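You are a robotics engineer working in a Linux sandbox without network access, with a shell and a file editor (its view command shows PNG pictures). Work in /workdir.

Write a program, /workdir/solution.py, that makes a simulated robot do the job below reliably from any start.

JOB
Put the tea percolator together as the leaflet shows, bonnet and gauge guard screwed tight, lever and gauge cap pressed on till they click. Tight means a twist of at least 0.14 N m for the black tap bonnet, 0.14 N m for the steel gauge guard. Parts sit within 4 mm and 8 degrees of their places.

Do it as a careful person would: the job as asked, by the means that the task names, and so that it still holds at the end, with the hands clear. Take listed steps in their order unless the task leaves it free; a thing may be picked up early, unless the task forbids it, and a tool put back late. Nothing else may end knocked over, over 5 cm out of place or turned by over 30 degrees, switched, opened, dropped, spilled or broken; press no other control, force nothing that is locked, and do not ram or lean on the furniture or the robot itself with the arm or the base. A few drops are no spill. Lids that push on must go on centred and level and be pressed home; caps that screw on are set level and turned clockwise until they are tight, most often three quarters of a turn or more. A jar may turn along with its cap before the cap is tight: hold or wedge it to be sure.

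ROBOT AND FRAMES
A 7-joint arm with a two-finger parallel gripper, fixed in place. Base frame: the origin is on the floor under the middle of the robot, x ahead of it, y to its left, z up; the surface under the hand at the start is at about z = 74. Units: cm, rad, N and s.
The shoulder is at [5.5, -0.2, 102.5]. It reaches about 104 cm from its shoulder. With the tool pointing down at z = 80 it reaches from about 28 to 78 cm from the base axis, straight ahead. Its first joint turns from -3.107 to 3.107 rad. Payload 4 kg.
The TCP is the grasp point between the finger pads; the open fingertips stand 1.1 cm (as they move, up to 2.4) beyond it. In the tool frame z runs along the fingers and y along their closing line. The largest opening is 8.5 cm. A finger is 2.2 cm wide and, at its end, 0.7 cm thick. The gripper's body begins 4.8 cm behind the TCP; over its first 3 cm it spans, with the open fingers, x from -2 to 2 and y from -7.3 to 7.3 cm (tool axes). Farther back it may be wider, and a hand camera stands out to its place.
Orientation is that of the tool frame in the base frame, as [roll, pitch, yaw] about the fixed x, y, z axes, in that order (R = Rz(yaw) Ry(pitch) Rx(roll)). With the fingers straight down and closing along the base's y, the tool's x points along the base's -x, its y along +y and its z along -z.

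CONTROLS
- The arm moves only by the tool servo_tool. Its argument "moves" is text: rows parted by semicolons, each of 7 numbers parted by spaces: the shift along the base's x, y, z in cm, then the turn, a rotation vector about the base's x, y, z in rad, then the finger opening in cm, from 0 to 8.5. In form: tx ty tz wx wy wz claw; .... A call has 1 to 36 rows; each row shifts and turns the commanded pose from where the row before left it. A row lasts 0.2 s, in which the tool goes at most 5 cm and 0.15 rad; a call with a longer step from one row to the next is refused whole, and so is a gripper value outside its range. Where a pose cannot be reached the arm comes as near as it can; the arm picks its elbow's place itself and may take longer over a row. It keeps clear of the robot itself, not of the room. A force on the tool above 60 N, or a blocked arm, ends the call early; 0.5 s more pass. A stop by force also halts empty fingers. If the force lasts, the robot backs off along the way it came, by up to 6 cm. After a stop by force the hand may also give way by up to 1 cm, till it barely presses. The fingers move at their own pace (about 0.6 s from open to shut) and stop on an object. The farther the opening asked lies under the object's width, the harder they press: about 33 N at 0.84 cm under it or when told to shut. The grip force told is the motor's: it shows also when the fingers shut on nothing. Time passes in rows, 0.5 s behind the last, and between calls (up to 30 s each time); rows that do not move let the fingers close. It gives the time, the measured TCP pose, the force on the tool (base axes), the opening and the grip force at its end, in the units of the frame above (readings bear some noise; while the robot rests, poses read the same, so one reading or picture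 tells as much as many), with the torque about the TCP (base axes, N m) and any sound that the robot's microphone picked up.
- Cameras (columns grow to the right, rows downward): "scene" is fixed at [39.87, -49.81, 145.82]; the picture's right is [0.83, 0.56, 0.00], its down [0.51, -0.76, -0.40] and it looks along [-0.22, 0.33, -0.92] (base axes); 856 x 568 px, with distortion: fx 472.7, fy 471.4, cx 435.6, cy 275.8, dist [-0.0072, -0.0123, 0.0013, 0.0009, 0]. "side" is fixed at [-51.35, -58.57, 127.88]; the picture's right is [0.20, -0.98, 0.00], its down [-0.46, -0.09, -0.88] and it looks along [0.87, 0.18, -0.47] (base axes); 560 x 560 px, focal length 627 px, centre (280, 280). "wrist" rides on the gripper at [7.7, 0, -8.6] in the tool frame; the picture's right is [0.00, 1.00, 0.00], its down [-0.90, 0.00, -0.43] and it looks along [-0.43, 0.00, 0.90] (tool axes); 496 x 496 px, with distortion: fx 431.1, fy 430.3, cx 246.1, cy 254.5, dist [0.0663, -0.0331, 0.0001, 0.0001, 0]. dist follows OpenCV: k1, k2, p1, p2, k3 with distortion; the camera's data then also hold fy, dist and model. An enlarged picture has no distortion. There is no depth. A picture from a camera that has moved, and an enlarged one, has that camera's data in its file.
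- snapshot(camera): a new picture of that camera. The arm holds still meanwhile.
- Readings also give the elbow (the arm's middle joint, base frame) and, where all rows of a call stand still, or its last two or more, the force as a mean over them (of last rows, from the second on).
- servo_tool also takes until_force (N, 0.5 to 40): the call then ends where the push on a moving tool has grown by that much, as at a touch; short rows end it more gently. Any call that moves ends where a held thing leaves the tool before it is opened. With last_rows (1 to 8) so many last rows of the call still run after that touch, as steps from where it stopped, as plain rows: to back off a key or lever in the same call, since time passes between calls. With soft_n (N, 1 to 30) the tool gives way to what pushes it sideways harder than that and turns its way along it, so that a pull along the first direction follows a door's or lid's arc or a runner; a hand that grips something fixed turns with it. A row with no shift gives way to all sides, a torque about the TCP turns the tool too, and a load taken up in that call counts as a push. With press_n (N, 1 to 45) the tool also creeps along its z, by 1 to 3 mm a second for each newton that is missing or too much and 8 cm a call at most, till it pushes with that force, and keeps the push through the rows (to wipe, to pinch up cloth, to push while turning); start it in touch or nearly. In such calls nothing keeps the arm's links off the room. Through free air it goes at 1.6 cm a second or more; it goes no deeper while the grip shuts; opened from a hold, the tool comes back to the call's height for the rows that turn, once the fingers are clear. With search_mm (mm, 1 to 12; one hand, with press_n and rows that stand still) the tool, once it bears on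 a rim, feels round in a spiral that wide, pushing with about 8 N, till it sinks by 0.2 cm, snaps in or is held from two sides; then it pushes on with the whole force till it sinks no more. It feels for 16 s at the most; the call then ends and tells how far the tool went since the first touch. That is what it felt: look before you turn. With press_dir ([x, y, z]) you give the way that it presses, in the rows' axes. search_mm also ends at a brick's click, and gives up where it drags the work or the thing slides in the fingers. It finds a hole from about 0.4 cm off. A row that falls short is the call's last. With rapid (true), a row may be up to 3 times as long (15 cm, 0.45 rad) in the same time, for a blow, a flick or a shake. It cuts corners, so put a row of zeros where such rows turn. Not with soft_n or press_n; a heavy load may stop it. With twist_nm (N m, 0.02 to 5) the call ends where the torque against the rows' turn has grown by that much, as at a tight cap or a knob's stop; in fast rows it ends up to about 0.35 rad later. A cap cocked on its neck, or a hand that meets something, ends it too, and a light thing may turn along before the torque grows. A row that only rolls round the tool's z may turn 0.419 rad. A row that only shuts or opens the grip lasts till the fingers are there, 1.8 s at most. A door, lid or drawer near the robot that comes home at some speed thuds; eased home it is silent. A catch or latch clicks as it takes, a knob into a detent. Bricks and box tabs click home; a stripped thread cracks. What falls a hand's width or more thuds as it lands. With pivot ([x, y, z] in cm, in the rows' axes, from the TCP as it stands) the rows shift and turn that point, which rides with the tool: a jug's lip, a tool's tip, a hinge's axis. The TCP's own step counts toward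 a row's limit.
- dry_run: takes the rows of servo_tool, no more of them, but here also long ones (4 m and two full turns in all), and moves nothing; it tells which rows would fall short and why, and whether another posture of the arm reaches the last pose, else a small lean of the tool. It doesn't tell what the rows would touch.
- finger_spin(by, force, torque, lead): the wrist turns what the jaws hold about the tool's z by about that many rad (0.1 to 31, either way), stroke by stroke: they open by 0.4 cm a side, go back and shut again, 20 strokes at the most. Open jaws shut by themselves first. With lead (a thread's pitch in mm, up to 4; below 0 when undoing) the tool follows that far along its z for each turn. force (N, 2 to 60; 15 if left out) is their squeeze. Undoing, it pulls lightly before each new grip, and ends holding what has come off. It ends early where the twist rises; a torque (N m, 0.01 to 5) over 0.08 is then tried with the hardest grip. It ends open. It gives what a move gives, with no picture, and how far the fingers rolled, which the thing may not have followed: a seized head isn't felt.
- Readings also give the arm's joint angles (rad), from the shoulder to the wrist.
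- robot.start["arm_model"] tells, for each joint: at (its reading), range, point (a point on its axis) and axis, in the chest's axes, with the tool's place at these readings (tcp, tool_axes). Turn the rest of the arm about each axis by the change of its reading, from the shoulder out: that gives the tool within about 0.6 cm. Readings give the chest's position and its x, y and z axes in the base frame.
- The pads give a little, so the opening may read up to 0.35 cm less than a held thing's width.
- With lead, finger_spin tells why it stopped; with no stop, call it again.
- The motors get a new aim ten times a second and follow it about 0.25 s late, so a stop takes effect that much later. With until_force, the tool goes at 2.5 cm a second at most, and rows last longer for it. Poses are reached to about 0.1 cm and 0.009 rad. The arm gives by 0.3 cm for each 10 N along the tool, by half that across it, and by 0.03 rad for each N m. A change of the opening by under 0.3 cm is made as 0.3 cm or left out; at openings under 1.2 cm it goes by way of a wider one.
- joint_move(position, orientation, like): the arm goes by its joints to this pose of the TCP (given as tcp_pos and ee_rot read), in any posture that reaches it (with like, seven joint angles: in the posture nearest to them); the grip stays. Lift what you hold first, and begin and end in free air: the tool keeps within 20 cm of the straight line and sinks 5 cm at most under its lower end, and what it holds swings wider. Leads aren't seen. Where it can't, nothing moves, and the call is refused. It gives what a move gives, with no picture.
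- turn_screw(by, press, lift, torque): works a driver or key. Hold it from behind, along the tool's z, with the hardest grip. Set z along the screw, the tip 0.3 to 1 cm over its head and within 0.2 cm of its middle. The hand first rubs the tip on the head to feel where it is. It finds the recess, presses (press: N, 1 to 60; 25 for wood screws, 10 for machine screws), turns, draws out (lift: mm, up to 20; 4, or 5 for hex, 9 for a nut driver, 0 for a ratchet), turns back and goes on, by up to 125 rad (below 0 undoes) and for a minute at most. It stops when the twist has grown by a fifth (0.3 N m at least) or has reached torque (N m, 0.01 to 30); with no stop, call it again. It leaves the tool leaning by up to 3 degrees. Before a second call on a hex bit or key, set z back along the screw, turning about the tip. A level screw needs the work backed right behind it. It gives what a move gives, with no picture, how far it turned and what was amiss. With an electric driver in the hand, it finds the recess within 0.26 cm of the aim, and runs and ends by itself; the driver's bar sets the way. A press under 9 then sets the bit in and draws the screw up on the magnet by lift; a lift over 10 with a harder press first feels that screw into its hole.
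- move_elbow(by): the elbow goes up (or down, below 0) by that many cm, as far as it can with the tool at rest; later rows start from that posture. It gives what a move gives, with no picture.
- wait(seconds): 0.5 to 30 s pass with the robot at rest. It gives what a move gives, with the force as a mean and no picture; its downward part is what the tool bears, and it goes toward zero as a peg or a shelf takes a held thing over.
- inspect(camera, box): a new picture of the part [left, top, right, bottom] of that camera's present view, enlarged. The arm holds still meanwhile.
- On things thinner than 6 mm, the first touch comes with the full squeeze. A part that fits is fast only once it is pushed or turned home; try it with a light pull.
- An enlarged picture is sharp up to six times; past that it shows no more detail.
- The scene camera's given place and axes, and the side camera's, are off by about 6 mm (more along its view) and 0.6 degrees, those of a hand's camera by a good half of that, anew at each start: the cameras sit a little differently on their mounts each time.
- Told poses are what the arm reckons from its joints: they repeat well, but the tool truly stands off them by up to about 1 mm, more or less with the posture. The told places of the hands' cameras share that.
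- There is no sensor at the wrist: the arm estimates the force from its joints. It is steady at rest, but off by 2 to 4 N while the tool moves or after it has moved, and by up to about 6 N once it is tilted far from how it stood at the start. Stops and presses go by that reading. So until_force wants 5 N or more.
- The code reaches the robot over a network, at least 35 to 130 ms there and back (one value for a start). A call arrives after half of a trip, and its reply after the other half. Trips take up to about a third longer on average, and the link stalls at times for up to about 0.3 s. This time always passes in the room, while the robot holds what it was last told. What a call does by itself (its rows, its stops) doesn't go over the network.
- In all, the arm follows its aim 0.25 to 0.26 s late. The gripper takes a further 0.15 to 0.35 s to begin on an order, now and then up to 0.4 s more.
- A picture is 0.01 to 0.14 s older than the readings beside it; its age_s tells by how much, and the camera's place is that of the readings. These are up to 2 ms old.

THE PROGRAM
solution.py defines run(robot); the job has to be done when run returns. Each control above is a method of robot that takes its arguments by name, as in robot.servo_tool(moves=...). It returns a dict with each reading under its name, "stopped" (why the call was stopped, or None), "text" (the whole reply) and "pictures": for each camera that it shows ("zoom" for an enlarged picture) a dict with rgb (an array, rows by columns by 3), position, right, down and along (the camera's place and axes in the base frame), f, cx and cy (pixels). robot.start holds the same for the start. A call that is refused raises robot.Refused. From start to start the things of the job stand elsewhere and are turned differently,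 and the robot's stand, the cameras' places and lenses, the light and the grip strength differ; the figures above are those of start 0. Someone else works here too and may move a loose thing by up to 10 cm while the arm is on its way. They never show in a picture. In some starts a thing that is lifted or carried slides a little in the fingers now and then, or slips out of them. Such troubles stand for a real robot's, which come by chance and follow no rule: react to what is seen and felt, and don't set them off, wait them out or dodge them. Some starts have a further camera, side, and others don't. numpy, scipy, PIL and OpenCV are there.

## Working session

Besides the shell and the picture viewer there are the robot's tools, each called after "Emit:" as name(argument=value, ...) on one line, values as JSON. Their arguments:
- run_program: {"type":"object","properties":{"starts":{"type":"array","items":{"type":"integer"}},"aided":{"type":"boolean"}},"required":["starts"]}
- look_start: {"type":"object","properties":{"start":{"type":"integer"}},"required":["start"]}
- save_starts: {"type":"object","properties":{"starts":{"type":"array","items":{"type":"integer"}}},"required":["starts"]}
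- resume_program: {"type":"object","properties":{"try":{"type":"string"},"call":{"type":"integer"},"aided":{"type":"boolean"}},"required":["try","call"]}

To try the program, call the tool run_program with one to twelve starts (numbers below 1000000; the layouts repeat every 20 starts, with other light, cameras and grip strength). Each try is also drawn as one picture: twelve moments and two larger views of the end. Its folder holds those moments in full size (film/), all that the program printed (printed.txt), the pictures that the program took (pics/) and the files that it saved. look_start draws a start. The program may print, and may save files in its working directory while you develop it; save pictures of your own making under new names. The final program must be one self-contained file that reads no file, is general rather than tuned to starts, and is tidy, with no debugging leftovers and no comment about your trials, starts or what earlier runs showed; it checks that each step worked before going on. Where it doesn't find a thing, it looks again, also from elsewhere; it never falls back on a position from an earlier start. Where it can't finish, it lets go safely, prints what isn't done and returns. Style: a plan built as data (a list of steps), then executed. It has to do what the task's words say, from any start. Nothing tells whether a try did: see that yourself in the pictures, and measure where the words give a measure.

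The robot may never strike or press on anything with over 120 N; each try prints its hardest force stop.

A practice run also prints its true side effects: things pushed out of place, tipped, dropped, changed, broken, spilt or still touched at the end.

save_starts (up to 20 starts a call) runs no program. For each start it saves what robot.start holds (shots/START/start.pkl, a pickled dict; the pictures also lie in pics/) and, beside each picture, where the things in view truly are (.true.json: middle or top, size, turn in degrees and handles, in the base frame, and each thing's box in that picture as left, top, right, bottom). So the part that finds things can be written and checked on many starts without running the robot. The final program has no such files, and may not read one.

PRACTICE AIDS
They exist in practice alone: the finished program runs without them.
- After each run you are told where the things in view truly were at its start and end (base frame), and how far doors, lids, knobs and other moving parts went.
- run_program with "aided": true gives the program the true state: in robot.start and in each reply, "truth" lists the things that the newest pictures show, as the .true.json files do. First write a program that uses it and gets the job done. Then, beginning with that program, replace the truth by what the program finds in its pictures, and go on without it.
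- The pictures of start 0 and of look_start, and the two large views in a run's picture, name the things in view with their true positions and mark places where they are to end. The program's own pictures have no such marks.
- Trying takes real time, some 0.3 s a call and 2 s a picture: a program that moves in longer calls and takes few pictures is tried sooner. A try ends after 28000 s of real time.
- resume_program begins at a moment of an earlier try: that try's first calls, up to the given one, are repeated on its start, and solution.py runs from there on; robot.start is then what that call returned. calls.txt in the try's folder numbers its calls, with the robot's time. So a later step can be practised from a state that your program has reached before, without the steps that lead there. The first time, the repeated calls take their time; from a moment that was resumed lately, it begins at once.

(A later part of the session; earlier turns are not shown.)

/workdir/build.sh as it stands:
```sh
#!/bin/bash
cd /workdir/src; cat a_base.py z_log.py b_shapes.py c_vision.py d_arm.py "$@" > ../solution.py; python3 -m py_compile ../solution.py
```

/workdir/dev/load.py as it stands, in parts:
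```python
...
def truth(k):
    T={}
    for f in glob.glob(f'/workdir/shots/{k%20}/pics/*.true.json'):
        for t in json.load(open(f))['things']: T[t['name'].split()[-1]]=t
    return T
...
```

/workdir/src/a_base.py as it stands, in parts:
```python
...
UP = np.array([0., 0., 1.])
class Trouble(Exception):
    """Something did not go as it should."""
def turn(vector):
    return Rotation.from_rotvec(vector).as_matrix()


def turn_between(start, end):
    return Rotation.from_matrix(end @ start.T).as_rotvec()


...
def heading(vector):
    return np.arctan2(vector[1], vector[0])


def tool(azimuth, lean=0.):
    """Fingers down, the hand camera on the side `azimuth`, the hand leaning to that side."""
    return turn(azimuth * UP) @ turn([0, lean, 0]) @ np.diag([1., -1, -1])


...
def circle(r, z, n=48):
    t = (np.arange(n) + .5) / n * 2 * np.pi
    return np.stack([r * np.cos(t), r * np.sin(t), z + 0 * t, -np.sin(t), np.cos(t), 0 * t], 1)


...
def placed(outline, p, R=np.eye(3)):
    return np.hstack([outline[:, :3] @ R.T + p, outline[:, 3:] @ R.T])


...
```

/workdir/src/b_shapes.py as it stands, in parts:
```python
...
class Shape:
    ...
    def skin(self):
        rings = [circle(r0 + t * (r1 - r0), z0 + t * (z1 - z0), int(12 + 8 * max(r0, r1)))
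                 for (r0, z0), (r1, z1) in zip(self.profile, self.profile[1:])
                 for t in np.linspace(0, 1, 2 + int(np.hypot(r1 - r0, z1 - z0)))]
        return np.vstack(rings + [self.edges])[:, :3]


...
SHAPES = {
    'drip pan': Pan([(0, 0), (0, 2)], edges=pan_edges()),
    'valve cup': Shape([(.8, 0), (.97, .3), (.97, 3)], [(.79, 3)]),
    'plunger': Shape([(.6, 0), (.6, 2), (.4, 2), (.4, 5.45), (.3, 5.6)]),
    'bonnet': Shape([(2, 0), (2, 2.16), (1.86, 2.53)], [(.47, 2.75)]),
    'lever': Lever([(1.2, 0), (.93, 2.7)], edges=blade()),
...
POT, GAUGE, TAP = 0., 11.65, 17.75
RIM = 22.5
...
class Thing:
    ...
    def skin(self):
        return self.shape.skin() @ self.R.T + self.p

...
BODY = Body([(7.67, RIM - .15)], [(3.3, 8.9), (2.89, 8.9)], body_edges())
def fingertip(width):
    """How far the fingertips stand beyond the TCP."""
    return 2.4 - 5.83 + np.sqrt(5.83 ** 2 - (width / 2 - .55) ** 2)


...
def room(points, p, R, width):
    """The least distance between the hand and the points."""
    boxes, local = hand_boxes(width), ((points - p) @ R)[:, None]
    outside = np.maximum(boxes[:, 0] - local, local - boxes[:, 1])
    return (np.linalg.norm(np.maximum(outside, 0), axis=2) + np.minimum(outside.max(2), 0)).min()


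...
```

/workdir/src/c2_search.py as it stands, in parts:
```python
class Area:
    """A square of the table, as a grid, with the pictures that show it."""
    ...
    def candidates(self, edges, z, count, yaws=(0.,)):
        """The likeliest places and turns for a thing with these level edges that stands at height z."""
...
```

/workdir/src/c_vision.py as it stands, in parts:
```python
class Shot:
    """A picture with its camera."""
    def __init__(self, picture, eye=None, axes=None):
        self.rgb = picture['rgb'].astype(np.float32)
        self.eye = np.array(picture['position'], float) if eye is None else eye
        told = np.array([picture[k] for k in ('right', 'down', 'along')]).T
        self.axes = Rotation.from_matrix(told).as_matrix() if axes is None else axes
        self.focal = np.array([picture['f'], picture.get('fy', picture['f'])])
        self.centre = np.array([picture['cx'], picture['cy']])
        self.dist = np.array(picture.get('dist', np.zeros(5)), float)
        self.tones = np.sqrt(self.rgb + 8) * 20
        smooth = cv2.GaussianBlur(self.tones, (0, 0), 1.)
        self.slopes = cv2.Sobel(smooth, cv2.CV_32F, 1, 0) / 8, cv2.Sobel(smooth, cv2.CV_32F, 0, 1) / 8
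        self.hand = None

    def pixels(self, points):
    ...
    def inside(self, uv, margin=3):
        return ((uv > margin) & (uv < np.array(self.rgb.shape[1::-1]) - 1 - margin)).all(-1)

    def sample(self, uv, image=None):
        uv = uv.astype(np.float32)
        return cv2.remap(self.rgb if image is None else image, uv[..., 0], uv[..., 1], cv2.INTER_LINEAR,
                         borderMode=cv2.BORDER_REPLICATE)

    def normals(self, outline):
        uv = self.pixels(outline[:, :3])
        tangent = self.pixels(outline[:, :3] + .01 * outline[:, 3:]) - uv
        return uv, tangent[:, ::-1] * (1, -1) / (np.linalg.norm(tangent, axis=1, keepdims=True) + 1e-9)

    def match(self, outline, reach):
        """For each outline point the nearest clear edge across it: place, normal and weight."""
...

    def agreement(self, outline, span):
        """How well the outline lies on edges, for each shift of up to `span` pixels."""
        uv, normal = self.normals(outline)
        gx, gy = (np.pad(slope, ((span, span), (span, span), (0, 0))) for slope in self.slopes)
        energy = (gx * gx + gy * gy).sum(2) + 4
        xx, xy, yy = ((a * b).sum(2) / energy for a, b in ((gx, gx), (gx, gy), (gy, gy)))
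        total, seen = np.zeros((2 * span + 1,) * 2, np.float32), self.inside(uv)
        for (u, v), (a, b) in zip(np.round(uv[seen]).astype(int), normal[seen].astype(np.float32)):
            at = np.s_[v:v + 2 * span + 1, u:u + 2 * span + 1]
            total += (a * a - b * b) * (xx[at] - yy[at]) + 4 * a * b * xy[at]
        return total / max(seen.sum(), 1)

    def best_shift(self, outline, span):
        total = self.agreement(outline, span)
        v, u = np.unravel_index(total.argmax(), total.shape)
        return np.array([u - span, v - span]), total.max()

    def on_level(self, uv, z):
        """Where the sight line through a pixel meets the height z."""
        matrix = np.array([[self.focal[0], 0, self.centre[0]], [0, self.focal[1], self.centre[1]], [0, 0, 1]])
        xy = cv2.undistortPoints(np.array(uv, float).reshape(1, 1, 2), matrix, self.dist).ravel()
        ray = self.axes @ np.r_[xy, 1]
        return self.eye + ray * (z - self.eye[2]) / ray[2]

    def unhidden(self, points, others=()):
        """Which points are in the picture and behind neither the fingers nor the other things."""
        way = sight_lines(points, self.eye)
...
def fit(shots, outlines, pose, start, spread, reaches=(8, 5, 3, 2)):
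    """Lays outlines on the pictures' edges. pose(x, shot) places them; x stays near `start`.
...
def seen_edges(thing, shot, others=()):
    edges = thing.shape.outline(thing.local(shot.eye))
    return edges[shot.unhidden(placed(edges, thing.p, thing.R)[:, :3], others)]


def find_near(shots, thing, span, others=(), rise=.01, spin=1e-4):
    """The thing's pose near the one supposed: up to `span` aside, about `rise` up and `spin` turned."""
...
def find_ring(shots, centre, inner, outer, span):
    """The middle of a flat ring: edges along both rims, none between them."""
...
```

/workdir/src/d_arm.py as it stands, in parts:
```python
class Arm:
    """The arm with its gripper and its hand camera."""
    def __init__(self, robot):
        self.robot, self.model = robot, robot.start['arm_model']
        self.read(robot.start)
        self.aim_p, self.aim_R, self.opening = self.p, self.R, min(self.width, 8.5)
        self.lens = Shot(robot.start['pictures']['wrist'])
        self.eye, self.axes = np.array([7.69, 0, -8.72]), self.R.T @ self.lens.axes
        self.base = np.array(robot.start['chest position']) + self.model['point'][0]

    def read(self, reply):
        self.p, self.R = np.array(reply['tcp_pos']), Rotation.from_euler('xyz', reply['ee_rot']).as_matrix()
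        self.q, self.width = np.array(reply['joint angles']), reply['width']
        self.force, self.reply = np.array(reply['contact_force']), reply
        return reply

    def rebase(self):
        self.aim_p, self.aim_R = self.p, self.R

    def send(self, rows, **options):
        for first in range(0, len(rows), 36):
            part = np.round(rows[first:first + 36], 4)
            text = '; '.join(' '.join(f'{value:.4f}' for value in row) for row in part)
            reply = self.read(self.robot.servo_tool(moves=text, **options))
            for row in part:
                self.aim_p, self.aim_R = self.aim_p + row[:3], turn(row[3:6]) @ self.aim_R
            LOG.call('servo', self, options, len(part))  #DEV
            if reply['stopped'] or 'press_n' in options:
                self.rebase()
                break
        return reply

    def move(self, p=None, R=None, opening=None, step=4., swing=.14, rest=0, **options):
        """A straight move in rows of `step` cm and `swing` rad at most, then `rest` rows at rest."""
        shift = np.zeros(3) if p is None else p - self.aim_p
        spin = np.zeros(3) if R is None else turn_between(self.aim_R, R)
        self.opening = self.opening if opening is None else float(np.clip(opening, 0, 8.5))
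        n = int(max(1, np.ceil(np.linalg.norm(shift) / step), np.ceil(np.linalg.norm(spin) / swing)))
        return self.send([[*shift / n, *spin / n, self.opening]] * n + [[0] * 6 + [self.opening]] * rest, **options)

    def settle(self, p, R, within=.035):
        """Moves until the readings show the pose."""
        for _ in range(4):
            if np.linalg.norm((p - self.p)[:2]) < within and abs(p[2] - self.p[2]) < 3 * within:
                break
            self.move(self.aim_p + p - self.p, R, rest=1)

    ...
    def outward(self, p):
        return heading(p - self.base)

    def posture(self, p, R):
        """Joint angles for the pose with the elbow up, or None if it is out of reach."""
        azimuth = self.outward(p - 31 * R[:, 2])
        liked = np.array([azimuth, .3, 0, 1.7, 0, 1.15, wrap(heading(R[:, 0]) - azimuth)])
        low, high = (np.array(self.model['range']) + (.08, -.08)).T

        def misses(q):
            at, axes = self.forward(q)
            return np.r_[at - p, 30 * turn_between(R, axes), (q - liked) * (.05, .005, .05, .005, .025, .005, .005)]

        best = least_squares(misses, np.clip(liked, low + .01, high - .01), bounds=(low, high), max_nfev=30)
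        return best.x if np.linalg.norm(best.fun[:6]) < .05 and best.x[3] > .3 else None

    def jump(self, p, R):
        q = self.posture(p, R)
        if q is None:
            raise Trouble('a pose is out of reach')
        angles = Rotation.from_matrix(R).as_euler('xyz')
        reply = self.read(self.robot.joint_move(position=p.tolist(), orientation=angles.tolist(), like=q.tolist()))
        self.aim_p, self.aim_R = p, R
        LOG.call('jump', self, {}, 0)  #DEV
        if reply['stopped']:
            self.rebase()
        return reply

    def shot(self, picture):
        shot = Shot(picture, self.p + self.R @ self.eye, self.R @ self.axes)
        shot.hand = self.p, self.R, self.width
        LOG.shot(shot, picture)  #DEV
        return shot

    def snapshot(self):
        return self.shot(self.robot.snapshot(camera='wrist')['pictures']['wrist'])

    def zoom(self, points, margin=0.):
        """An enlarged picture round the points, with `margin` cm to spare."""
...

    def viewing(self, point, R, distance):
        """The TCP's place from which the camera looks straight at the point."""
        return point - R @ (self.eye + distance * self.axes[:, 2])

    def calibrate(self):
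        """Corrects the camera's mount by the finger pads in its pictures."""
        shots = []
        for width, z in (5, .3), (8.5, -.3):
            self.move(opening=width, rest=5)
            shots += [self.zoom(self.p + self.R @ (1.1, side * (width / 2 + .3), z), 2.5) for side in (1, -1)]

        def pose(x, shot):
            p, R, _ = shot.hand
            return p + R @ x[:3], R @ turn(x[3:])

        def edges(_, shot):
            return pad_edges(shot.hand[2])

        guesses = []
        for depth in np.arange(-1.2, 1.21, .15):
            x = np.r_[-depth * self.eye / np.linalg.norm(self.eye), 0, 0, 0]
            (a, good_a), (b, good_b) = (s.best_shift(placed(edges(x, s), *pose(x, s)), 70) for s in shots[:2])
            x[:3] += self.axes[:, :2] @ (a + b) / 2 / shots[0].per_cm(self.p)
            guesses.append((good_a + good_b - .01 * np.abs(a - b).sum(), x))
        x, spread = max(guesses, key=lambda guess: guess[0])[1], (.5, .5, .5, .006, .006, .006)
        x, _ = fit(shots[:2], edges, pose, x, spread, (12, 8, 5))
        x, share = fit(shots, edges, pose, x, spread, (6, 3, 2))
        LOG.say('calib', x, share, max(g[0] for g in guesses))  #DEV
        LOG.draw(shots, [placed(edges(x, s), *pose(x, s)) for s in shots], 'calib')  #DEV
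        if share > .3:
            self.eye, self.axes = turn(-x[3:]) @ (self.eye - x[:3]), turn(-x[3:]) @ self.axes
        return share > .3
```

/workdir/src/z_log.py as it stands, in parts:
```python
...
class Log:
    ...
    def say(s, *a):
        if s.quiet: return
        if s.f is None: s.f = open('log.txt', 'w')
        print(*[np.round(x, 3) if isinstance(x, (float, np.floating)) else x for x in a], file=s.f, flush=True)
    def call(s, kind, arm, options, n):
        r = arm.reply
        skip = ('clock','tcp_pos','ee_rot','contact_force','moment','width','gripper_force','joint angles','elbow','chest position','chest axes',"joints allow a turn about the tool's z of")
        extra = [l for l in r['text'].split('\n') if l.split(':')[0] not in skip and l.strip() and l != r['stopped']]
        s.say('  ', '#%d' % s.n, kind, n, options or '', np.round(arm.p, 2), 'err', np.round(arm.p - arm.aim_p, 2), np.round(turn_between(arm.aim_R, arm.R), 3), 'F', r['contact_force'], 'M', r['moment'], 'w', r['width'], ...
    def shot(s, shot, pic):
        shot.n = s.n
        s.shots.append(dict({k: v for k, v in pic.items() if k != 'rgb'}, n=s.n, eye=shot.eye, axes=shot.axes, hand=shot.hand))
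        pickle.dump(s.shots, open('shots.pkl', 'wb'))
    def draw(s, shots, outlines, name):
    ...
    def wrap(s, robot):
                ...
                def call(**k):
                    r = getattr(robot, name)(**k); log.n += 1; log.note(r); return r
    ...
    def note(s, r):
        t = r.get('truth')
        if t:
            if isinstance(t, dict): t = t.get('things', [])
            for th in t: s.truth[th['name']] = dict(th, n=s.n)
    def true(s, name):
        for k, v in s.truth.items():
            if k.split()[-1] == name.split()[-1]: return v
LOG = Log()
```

```bash
cd /workdir/src; python3 - <<'E'
s=open('d_arm.py').read()
s=s.replace("""            if reply['stopped'] or 'press_n' in options:
                self.rebase()
                break
""","""            self.heard += [row for row in reply['text'].split('\\n') if row.startswith('heard')]
            if reply['stopped'] or 'press_n' in options or np.linalg.norm(self.aim_p - self.p) > .3:
                self.rebase()
            if reply['stopped']:
                break
""")
s=s.replace("        self.read(robot.start)\n","        self.read(robot.start)\n        self.heard = []\n")
s=s.replace("within=.035","within=.06")
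s=s.replace("""best.x[3] > .3 else None""","""best.x[3] > bend else None""").replace("def posture(self, p, R):","def posture(self, p, R, bend=.1):")
old=s[s.index("    def jump(self, p, R):"):s.index("    def shot(self, picture):")]
new='''    def within_reach(self, p, R):
        """The place itself, or one nearer to the robot at which the elbow is still well bent."""
        inward = np.r_[(self.base - p)[:2], 0]
        for share in np.arange(0, .5, .03):
            if self.posture(p + share * inward, R, .55) is not None:
                return p + share * inward
        return p

    def jump(self, p, R):
        """Goes by the joints, or in a straight line where that is refused."""
        q, angles = self.posture(p, R), Rotation.from_matrix(R).as_euler('xyz')
        if q is None:
            raise Trouble('a pose is out of reach')
        try:
            reply = self.read(self.robot.joint_move(position=p.tolist(), orientation=angles.tolist(), like=q.tolist()))
        except self.robot.Refused as why:
            LOG.say('REFUSED', why, self.p, p, q)  #DEV
            roll = q[6] - self.q[6] + wrap(self.outward(p) - self.outward(self.p))
            self.move((p + self.p) / 2, turn(roll / 2 * UP) @ self.aim_R)
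            return self.move(p, R)
        self.aim_p, self.aim_R = p, R
        LOG.call('jump', self, {}, 0)  #DEV
        if reply['stopped']:
            self.rebase()
        return reply

'''
s=s.replace(old,new)
old=s[s.index("    def viewing(self"):s.index("    def calibrate(self):")]
new='''    def panorama(self):
        """The whole view at twice the detail, pieced together from four enlarged pictures."""
        size, focal = 2 * self.lens.rgb.shape[0], 2 * self.lens.focal[0]
        eye, axes = self.p + self.R @ self.eye, self.R @ self.axes
        v, u = np.mgrid[:size, :size] - (size - 1) / 2
        points = eye + np.stack([u, v, focal + 0 * u], -1) @ axes.T
        rgb, total = 0, 1e-6
        for left, top in (0, 0), (0, .46), (.46, 0), (.46, .46):
            box = (np.array([left, top, left + .54, top + .54]) * size / 2).astype(int).tolist()
            tile = self.shot(self.robot.inspect(camera='wrist', box=box)['pictures']['zoom'])
            uv = tile.pixels(points)
            weight = np.clip(np.minimum(uv, np.array(tile.rgb.shape[1::-1]) - 1 - uv).min(-1, keepdims=True), 1e-3, 60)
            rgb, total = rgb + weight * tile.sample(uv), total + weight
        return self.shot(dict(rgb=rgb / total, f=focal, cx=(size - 1) / 2, cy=(size - 1) / 2))

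    def overhead(self, eye):
        """The pose in which the camera looks straight down from `eye`."""
        R = tool(self.outward(eye), np.arcsin(self.axes[0, 2]))
        return eye - R @ self.eye, R

'''
s=s.replace(old,new)
s=s.replace("""        guesses = []
        for depth""","""        guesses = []
        for depth""")
open('d_arm.py','w').write(s)
s=open('c_vision.py').read()
s=s.replace("""        self.eye = np.array(picture['position'], float) if eye is None else eye
        told = np.array([picture[k] for k in ('right', 'down', 'along')]).T
        self.axes = Rotation.from_matrix(told).as_matrix() if axes is None else axes
""","""        if eye is None:
            eye = np.array(picture['position'], float)
            axes = Rotation.from_matrix(np.array([picture[k] for k in ('right', 'down', 'along')]).T).as_matrix()
        self.eye, self.axes = eye, axes
""")
old=s[s.index("    def agreement(self"):s.index("    def on_level(self")]
new='''    def best_shift(self, outline, span):
        """The shift of up to `span` pixels that lays the outline best on edges, and how well."""
        uv, normal = self.normals(outline)
        gx, gy = self.slopes
        energy = (gx * gx + gy * gy).sum(2) + 4
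        a, b = (np.pad(layer.sum(2) / energy, span) for layer in (gx * gx - gy * gy, 2 * gx * gy))
        total, seen = np.zeros((2 * span + 1,) * 2, np.float32), self.inside(uv)
        for (u, v), (x, y) in zip(np.round(uv[seen]).astype(int), normal[seen].astype(np.float32)):
            at = np.s_[v:v + 2 * span + 1, u:u + 2 * span + 1]
            total += (x * x - y * y) * a[at] + 2 * x * y * b[at]
        v, u = np.unravel_index(total.argmax(), total.shape)
        return np.array([u - span, v - span]), total.max() / max(seen.sum(), 1)

'''
s=s.replace(old,new)
open('c_vision.py','w').write(s)
s=open('z_log.py').read()
s=s.replace("""        s.shots.append(dict({k""","""        if 'position' not in pic: cv2.imwrite('pano%03d.jpg' % s.n, np.clip(shot.rgb, 0, 255).astype(np.uint8)[..., ::-1], [cv2.IMWRITE_JPEG_QUALITY, 97])
        s.shots.append(dict({k""")
s=s.replace("""            for th in t: s.truth[th['name']] = dict(th, n=s.n)""","""            for th in t:
                old = s.truth.get(th['name'])
                if old and 'tray' not in th['name'] and 'centre' in th and (np.linalg.norm(np.subtract(old['centre'], th['centre'])) > .25 or abs(old.get('tilt', 0) - th.get('tilt', 0)) > 2):
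                    s.say('MOVED', th['name'], old['centre'], old.get('yaw'), old.get('tilt'), '#%d' % old['n'], '->', th['centre'], th.get('yaw'), th.get('tilt'), '#%d' % s.n)
                s.truth[th['name']] = dict(th, n=s.n)""")
s=s.replace("def shot(s, shot, pic):\n","def shot(s, shot, pic):\n        if s.quiet: return\n")
s=s.replace("eye=shot.eye,","truth={k: (v.get('centre'), v.get('yaw'), v.get('tilt'), v['n']) for k, v in s.truth.items()}, eye=shot.eye,")
open('z_log.py','w').write(s)
E
cat > f_job.py <<'E'

@dataclass
class Step:
    """One step of the leaflet. Heights are those of the part's foot over the table."""
    part: str
    site: float             # where along the pipe it goes
    guide: str              # the part that it goes into or onto; none for the body itself
    mouth: float            # the height at which it meets its place
    seat: float             # the height at which it is home
    grip: float             # how far over its foot the fingertips are
    width: float            # its width there
    squeeze: float          # how much narrower than that the fingers are told to shut
    finish: str = 'set'
    push: float = 0.


PLAN = [
    Step('drip pan', TAP, '', 1.2, .6, .85, 5.6, .9),
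    Step('valve cup', TAP, '', 12.2, 10.2, 2.2, 1.94, .5),
    Step('plunger', TAP, 'valve cup', 13.2, 11, 3.2, .8, .5),
    Step('bonnet', TAP, 'plunger', 14.4, 11.2, .6, 4, .9, 'screw'),
    Step('lever', TAP, 'plunger', 16.6, 14, 3.2, .98, .9, 'click', 24),
    Step('seal', GAUGE, '', 11.85, 11.2, .85, 1.2, .4),
    Step('guard', GAUGE, '', 12.8, 10.8, 8, 2.06, .9, 'screw'),
    Step('tube', GAUGE, 'guard', 19.8, 12.8, 7.3, 1.2, .4),
    Step('cap', GAUGE, 'guard', 21.4, 18.9, .3, 2.8, .9, 'click', 16),
    Step('stem', POT, '', 8.9, 8, 10.8, 1, .9),
    Step('basket', POT, 'stem', 20.8, 15.5, 2, 1.8, .9),
    Step('cover', POT, 'basket', 20.8, 18.9, .9, 2.16, .9),
    Step('lid', POT, '', 22.5, 21.7, 3, 3.15, .9, 'set', 8),
]
RINGS = {TAP: (1.19, 1.595, 12.2), GAUGE: (.775, 1., 11.85), POT: (2.89, 3.3, 8.9)}
TABLE, TRAY = 74., .4
THREAD, PITCH = .6, .2


class Job:
    def __init__(self, robot):
        self.robot, self.arm = robot, Arm(robot)
        self.body, self.sites = None, {}
        self.loose, self.fitted = {}, {}
        self.held = None

    # Getting about

    def things(self, but=None):
        return [thing for name, thing in {**self.loose, **self.fitted}.items() if name != but] + [self.body]

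    def obstacles(self, near, but=None):
        points = np.vstack([thing.skin() for thing in self.things(but)])
        return points[np.linalg.norm((points - near)[:, :2], axis=1) < 18]

    def cruise(self):
        """The TCP's height at which the hand and what it holds pass over everything."""
        top = max([TABLE + RIM] + [thing.p[2] + thing.shape.height for thing in self.fitted.values()])
        return top + 3.5 + max(2.4, self.held.p[2] if self.held else 0)

    def travel(self, p, R, opening=None):
        arm, height = self.arm, self.cruise()
        if arm.p[2] < height - .5:
            arm.move(arm.within_reach(np.r_[arm.p[:2], height], arm.R), opening=opening)
        elif opening is not None:
            arm.move(opening=opening)
        arm.jump(arm.within_reach(np.r_[p[:2], max(p[2], height)], R), R)
        if np.linalg.norm(arm.p - p) > .3:
            arm.move(p, R)

    def look_down(self, point, height):
        p, R = self.arm.overhead(np.r_[point[:2], TABLE + height])
        self.travel(self.arm.within_reach(p, R), R, 8.5)

    # Finding the body

    def find_body(self):
        scene = Shot(self.robot.snapshot(camera='scene')['pictures']['scene'])
        rim = circle(7.6, RIM - .1, 240)
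        guesses = [p for p, _, _ in Area([scene], (40, 0), 60, .2).candidates(rim, TABLE, 1)]
        guesses += [turn(azimuth * UP) @ (50, 0, 0) for azimuth in (0, -.7, .7, -1.4, 1.4)]
        for guess in guesses:
            for _ in range(2):
                self.look_down(guess * (1 - 7 / np.hypot(*guess[:2])), 46)
                shot = self.arm.snapshot()
                (p, _, score), = Area([shot], shot.eye, 22, .08).candidates(rim, TABLE, 1)
                moved, guess = np.linalg.norm((p - guess)[:2]), p
                if moved < 4 or score < .5:
                    break
            poses = [Thing(BODY, p, turn(yaw * UP)) for yaw in np.radians(np.arange(0, 360, 1.5))]
            shares = [shot.match(placed(BODY.edges, body.p, body.R), 2)[2].mean() for body in poses]
            body, share = find_near([shot], poses[np.argmax(shares)], .2, spin=.03)
            LOG.say('body', score, max(shares), np.sort(shares)[-12], share, body.p, np.degrees(heading(body.R[:, 0])))  #DEV
            LOG.draw([shot], [placed(seen_edges(body, shot), body.p, body.R)], 'body')  #DEV
            if score > .5 and share > .4:
                self.body = body
                self.sites = {site: body.p + site * body.R[:, 0] for site in RINGS}
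                return
        raise Trouble('the body is not found')

    def measure_site(self, site):
        """Finds a socket, or the well, from close by."""
        arm, (inner, outer, height) = self.arm, RINGS[site]
        ring = self.sites[site] + height * UP
        if site == POT:
            self.look_down(ring, 42)
        else:
            self.travel(ring + 9 * UP, self.best_azimuth(ring + 9 * UP, 3., (np.pi / 2, -np.pi / 2)), 8.5 if site == TAP else 4)
        shot = arm.zoom(ring, outer + .8)
        found, score = find_ring([shot], ring, inner, outer, .6)
        LOG.say('site', site, found, found - ring, score)  #DEV
        LOG.draw([shot], [placed(np.vstack([circle(inner, 0), circle(outer, 0)]), found)], 'site')  #DEV
        self.sites[site] = found - height * UP

    def best_azimuth(self, p, opening, offsets, but=None):
        """The hand's turn at p, among the offsets from the pipe's heading, with most room and an easy wrist."""
        points, pipe = self.obstacles(p, but), heading(self.body.R[:, 0])
        return tool(max((pipe + offset for offset in offsets), key=lambda azimuth: min(room(points, p, tool(azimuth), opening), 1.2)
                        - .2 * abs(wrap(azimuth - self.arm.outward(p)))))

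    # Finding the parts

    def survey(self, centre):
        side = self.body.R[:, 0]
        shots = []
        for offset in (5, -5):
            self.look_down(centre + offset * side, 41)
            shots.append(self.arm.panorama())
        for step in PLAN:
            t = LOG.true(step.part)
            if t and step.part not in self.fitted and t['n'] > LOG.n - 12:
                self.loose[step.part] = Thing(SHAPES[step.part], np.r_[t['centre'][:2], t['foot_top_z'][0]], turn(np.radians(t['yaw'] + 90) * UP))

    # Taking a part

    def grips(self, step):
        """The ways to hold a part: the tool's place and turn in the part's frame."""
        tip = fingertip(step.width)
        if step.part == 'drip pan':
            ways = [(tool(-end * np.pi / 2, -lean), np.array([0, end * out, step.grip + tip * np.cos(lean) + 1.1 * np.sin(lean)]), end, lean)
                    for end in (1, -1) for out in (3.6, 4., 4.4) for lean in np.radians([10, 14, 18, 24, 30])]
            return [(p + (0, end * tip * np.sin(lean), 0), R) for R, p, end, lean in ways]
        turns = (90, 270) if step.part == 'lever' else range(0, 360, 15)
        return [((step.grip + tip) * UP, tool(np.radians(azimuth))) for azimuth in turns]

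    def merit(self, thing, grip, opening, points, wanted=1.2):
        p, R = thing.p + thing.R @ grip[0], thing.R @ grip[1]
        wrist = abs(wrap(heading(R[:, 0]) - self.arm.outward(p)))
        space = min(room(points, p + rise * UP, R, opening) for rise in (0, 4, 8)) if len(points) else wanted
        return min(space, wanted) - .05 * wrist - 3 * (wrist > 2.6)

    def goals(self, step, thing):
        """The poses in which the part may end: any turn for a round one, the nearer for lever and pan."""
        p, R = self.sites[step.site] + step.seat * UP, self.body.R
        if step.part in ('drip pan', 'lever'):
            return [Thing(thing.shape, p, R if R[:, 0] @ thing.R[:, 0] > 0 else turn(np.pi * UP) @ R)]
        return [Thing(thing.shape, p, turn(np.radians(yaw) * UP) @ thing.R) for yaw in range(0, 360, 15)]

    def choose(self, step):
        """The grip and the goal that leave the hand most room at both ends."""
        thing, opening = self.loose[step.part], min(step.width + 1.6, 8.5)
        here, there = self.obstacles(thing.p, step.part), self.obstacles(self.sites[step.site], step.part)
        grips, goals, known, options = self.grips(step), self.goals(step, thing), {}, []
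        for grip in grips:
            taking = self.merit(thing, grip, opening, here)
            for goal in goals:
                key = tuple(np.round(np.r_[goal.R @ grip[0], (goal.R @ grip[1]).ravel()], 2))
                if key not in known:
                    known[key] = self.merit(goal, grip, step.width + .8, there if step.part != 'drip pan' else there[:0], .8)
                    if step.part == 'drip pan':
                        known[key] = min(known[key], room(there[there[:, 2] > TABLE + 3], goal.p + goal.R @ grip[0], goal.R @ grip[1], opening) - .3)
                roll = np.linalg.norm(turn_between(thing.R, goal.R))
                options.append((taking + known[key] - .03 * roll, taking, known[key], grip, goal))
        best = max(options, key=lambda option: option[0])
        LOG.say('choose', step.part, best[1], best[2], best[3][0], np.degrees(heading((thing.R @ best[3][1])[:, 0])), np.degrees(heading((best[4].R @ best[3][1])[:, 0])), np.degrees(np.arccos(-best[3][1][2, 2])))  #DEV
        return best[3:]

    def examine(self, name, thing, span, earlier=(), rise=.01):
        """Takes a close picture of a thing and fits its pose."""
        shots = [*earlier, self.arm.zoom(thing.skin(), span + .3)]
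        spin = .05 if name in ('drip pan', 'lever') else 1e-4
        found, share = find_near(shots[::-1], thing, span, self.things(name), rise, spin)
        LOG.say('examine', name, found.p, found.p - thing.p, np.degrees(heading(found.R[:, 0])), share, 'true', LOG.true(name) and [LOG.true(name)[k] for k in ('centre', 'yaw', 'tilt')])  #DEV
        LOG.draw(shots[-1:], [placed(seen_edges(found, shots[-1], self.things(name)), found.p, found.R)], name)  #DEV
        return found, share, shots

    def take(self, step):
        arm, name = self.arm, step.part
        grip, goal = self.choose(step)
        thing = self.loose[name]
        R, back = thing.R @ grip[1], thing.shape.height - grip[0][2] + 7
        self.travel(thing.p + thing.R @ grip[0] + back * UP, R, min(step.width + 1.6, 8.5))
        thing, share, shots = self.examine(name, thing, .7)
        t = LOG.true(name)  #DEV
        if np.linalg.norm(thing.p[:2] - t['centre'][:2]) > .4: raise Trouble('not where it was')  #DEV
        arm.move(thing.p + thing.R @ grip[0], thing.R @ grip[1], step=2.5, rest=1)
        self.examine(name, thing, .3, shots, .3)
        t = LOG.true(name)  #DEV
        if np.linalg.norm(thing.p[:2] - t['centre'][:2]) > .4: raise Trouble('not where it was')  #DEV
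        arm.move(opening=step.width - step.squeeze, rest=4)
        p = (thing.p - arm.p) @ arm.R * (1, 0, 1)
        self.held = Thing(thing.shape, p, arm.R.T @ thing.R)
        del self.loose[name]
        self.in_hand(name)
        arm.move(arm.aim_p + 3 * UP, step=1.5)
        return goal

    def in_hand(self, name):
        arm = self.arm
        held = Thing(self.held.shape, arm.p + arm.R @ self.held.p, arm.R @ self.held.R)
        shot = arm.zoom(held.skin(), 1.)

        def pose(x, _=None):
            return held.p + arm.R @ x[:3], turn(arm.R[:, 1] * x[3]) @ held.R

        x, share = fit([shot], lambda x, _: seen_edges(Thing(held.shape, *pose(x)), shot), pose, np.zeros(4), (.2, .03, .2, .02), (14, 8, 4, 2))
        t = LOG.true(name)  #DEV
        LOG.say('in hand', name, x, share, 'true offset', t and (t['centre'] - held.middle) @ arm.R, t and t['tilt'], 'w', arm.width)  #DEV
        LOG.draw([shot], [placed(seen_edges(Thing(held.shape, *pose(x)), shot), *pose(x))], 'held')  #DEV
        if t and (np.linalg.norm(t['centre'] - held.middle) > .3 or t['tilt'] > 2):  #DEV
            LOG.say('SLID', name, t); self.robot.snapshot(camera='scene'); arm.snapshot(); LOG.say(LOG.true(name))  #DEV
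            R = Rotation.from_euler('z', 0).as_matrix()  #DEV
            if np.linalg.norm(t['centre'] - held.middle) > 3 or t['n'] < LOG.n - 2: raise Trouble('lost')  #DEV
            self.held.p = self.held.p + (t['centre'] - held.middle) @ arm.R  #DEV

    # Fitting a part

    def pose_for(self, p, R):
        """The tool's pose that puts the held part's foot at p, turned by R."""
        R = R @ self.held.R.T
        return p - R @ self.held.p, R

    def foot(self):
        return self.arm.p + self.arm.R @ self.held.p

    def insert(self, step, goal):
        arm, site = self.arm, self.sites[step.site]
        guide = np.r_[self.fitted[step.guide].p[:2], site[2]] if step.guide else site
        entry = guide + (step.mouth + .4) * UP
        if step.part == 'drip pan':
            p, R = self.pose_for(entry, goal.R)
            aside = np.r_[(p - entry)[:2], 0]
            aside *= 9 / np.linalg.norm(aside)
            self.travel(p + aside + 6 * UP, R)
            self.in_hand(step.part)
            arm.move(self.pose_for(entry + aside, goal.R)[0], step=2)
            arm.move(*self.pose_for(entry, goal.R), step=1., until_force=8)
        else:
            self.travel(*self.pose_for(entry + 3 * UP, goal.R))
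            self.in_hand(step.part)
            arm.move(*self.pose_for(entry, goal.R), step=1.5, rest=1)
        arm.settle(*self.pose_for(entry, goal.R))
        stop = step.seat + THREAD * (step.finish == 'screw')
        end = (site if step.finish == 'screw' else guide) + (stop - (.1 if step.part in ('valve cup', 'seal') else .5)) * UP
        arm.heard.clear()
        arm.move(arm.aim_p + end - entry, step=.3, until_force=6)
        LOG.say('touch', step.part, self.foot() - site, stop)  #DEV
        if self.foot()[2] - site[2] > stop + .3:
            arm.move(rest=20, press_n=10, search_mm=4)
            self.relax()
            LOG.say('SEARCHED', step.part, self.foot() - site, stop)  #DEV
            arm.move(arm.aim_p + (end - self.foot()) * UP, step=.3, until_force=6)
            LOG.say('touch', step.part, self.foot() - site, stop)  #DEV
        if step.finish == 'screw':
            self.screw(step)
        elif step.push:
            arm.move(rest=8, press_n=step.push)
            LOG.say('pressed', step.part, self.foot() - site, arm.heard)  #DEV
            self.relax()

    def relax(self):
        """Takes back the push that the arm still exerts."""
        self.arm.aim_p = self.arm.p - .03 * max(self.arm.force[2] - 1.5, 0) * UP
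        self.arm.move(self.arm.p)

    def roll(self, angle, swing, lead=0., **options):
        """Turns the hand about the vertical, following a thread of pitch `lead`; tells how far it got."""
        arm, before, n = self.arm, self.arm.q[6], int(np.ceil(abs(angle) / swing))
        reply = arm.send([[0, 0, lead * angle / (2 * np.pi) / n, 0, 0, angle / n, arm.opening]] * n, **options)
        return arm.q[6] - before, bool(reply['stopped'])

    def screw(self, step):
        arm, site, total = self.arm, self.sites[step.site], 0.
        start = arm.p[2]
        while total < 5.5 * 2 * np.pi:
            room_left = arm.q[6] + 2.8
            if room_left < .8:
                arm.move(opening=step.width + .9, rest=3)
                self.roll(2.75 - arm.q[6], .41)
                arm.settle(np.r_[site[:2], max(arm.aim_p[2], start - THREAD)], tool(heading(arm.R[:, 0])))
                arm.move(opening=0, rest=3)
                continue
            left = THREAD / PITCH * 2 * np.pi - total
            if left > 1.2:
                got, stopped = self.roll(-min(room_left, left - .9), .3, PITCH, twist_nm=.3)
            else:
                got, stopped = self.roll(-min(room_left, 1.6), .05, PITCH, twist_nm=.35)
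            total -= got
            LOG.say('stroke', got, stopped, total / 2 / np.pi, arm.p[2] - start)  #DEV
            if stopped:
                got, stopped = self.roll(-.3, .02, twist_nm=.35)
                total -= got
                LOG.say('confirm', got, stopped, total / 2 / np.pi)  #DEV
                if stopped and got > -.06:
                    return

    def release(self, step, goal):
        arm = self.arm
        arm.move(opening=step.width + 1., rest=3)
        self.held = None
        thing = self.fitted[step.part] = Thing(goal.shape, self.sites[step.site] + step.seat * UP, goal.R)
        if step.part == 'drip pan':
            arm.move(arm.aim_p + 1.5 * UP)
            arm.move(arm.aim_p + np.r_[(arm.p - thing.p)[:2] * 1.8, 2])
        else:
            arm.move(np.r_[arm.aim_p[:2], thing.p[2] + thing.shape.height + 6])
            if step.site == GAUGE and abs(arm.R[:, 0] @ self.body.R[:, 1]) < .9:
                p = thing.p + (thing.shape.height + 9) * UP
                self.travel(p, self.best_azimuth(p, arm.opening, (np.pi / 2, -np.pi / 2)))
        self.fitted[step.part], share, _ = self.examine(step.part, thing, .5)

    def run(self):
        self.arm.calibrate()
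        self.find_body()
        for side in (-1, 1):
            self.survey(self.body.p + self.body.R @ (4.3, 28 * side, 0))
        self.measure_site(TAP)
        for step in PLAN:
            if not step.guide and step.part != 'drip pan' and step.part in ('seal', 'stem'):
                self.measure_site(step.site)
            for attempt in range(3):
                LOG.say('STEP', step.part, attempt, 'real', time.time() - LOG.t0)  #DEV
                last = self.loose[step.part].p
                try:
                    goal = self.take(step)
                    self.insert(step, goal)
                    self.release(step, goal)
                    break
                except Trouble as why:
                    print(step.part, why); LOG.say('TROUBLE', why)
                    self.held = None
                    self.survey(last)
                    self.robot.snapshot(camera='scene')
                    t = LOG.true(step.part); print(t)
                    if t['tilt'] > 5 or step.part not in self.loose: return
        self.travel(self.arm.p + 8 * UP, self.arm.R)


def run(robot):
    robot = LOG.wrap(robot)  #DEV
    Job(robot).run()
    print('real', round(time.time() - LOG.t0))  #DEV
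E
sed -i 's/c_vision.py d_arm.py/c_vision.py c2_search.py d_arm.py/' ../build.sh; ../build.sh f_job.py
```

```text
(no output)
```

Emit:
run_program(starts=[0], aided=true)

```text
start 0: the program ran to its end; ended at 781 s after 404 calls; force stops 0; side effects: none; picture: runs/014_start0/film.png
truly, at the start (base frame, cm): tea percolator middle [30.8, -31.8, 85.2], turned -135.0 degrees; white valve cup middle [28.6, -55.0, 75.9], turned -134.0 degrees; brass plunger middle [9.9, -38.5, 77.2], turned -134.0 degrees; orange gauge seal middle [14.4, -69.5, 75.2], turned -134.0 degrees; clear gauge tube middle [5.7, -42.8, 78.7], turned -134.0 degrees; steel riser stem middle [-1.7, -51.0, 80.8], turned -134.0 degrees; steel tea basket middle [66.9, -15.4, 76.4], turned -135.0 degrees; steel basket cover middle [57.0, -25.3, 75.7], turned -135.0 degrees; percolator lid middle [49.6, -8.0, 76.8], turned -135.0 degrees; grey drip pan middle [17.9, -51.0, 75.4], turned -134.0 degrees; black tap bonnet middle [23.1, -60.1, 75.8], turned -134.0 degrees; red tap lever middle [18.7, -64.9, 77.5], turned -134.0 degrees; steel gauge guard middle [7.0, -53.0, 78.9], turned -134.0 degrees; blue gauge cap middle [2.4, -57.9, 75.9], turned -134.0 degrees; teal parts tray middle [12.7, -53.6, 75.1], turned -134.0 degrees
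truly, at the end (base frame, cm): tea percolator middle [30.8, -31.7, 85.2], turned -135.0 degrees; white valve cup middle [23.0, -24.0, 85.7], turned -134.0 degrees; brass plunger middle [23.1, -24.0, 87.8], turned -119.0 degrees; orange gauge seal middle [27.3, -28.3, 86.0], turned -119.0 degrees; clear gauge tube middle [27.3, -28.2, 91.1], turned -104.0 degrees; steel riser stem middle [35.4, -36.5, 88.4], turned -104.0 degrees; steel tea basket middle [35.4, -36.5, 91.5], turned -143.0 degrees; steel basket cover middle [35.3, -36.4, 94.2], turned -150.0 degrees; percolator lid middle [35.5, -36.6, 98.1], turned -165.0 degrees; grey drip pan middle [22.9, -24.0, 75.8], turned -135.0 degrees; black tap bonnet middle [23.1, -23.9, 86.6], turned -135.0 degrees; red tap lever middle [23.1, -23.9, 91.1], turned -135.0 degrees; steel gauge guard middle [27.4, -28.3, 89.3], turned -104.0 degrees; blue gauge cap middle [27.4, -28.3, 94.5], turned -73.0 degrees
real 500
```

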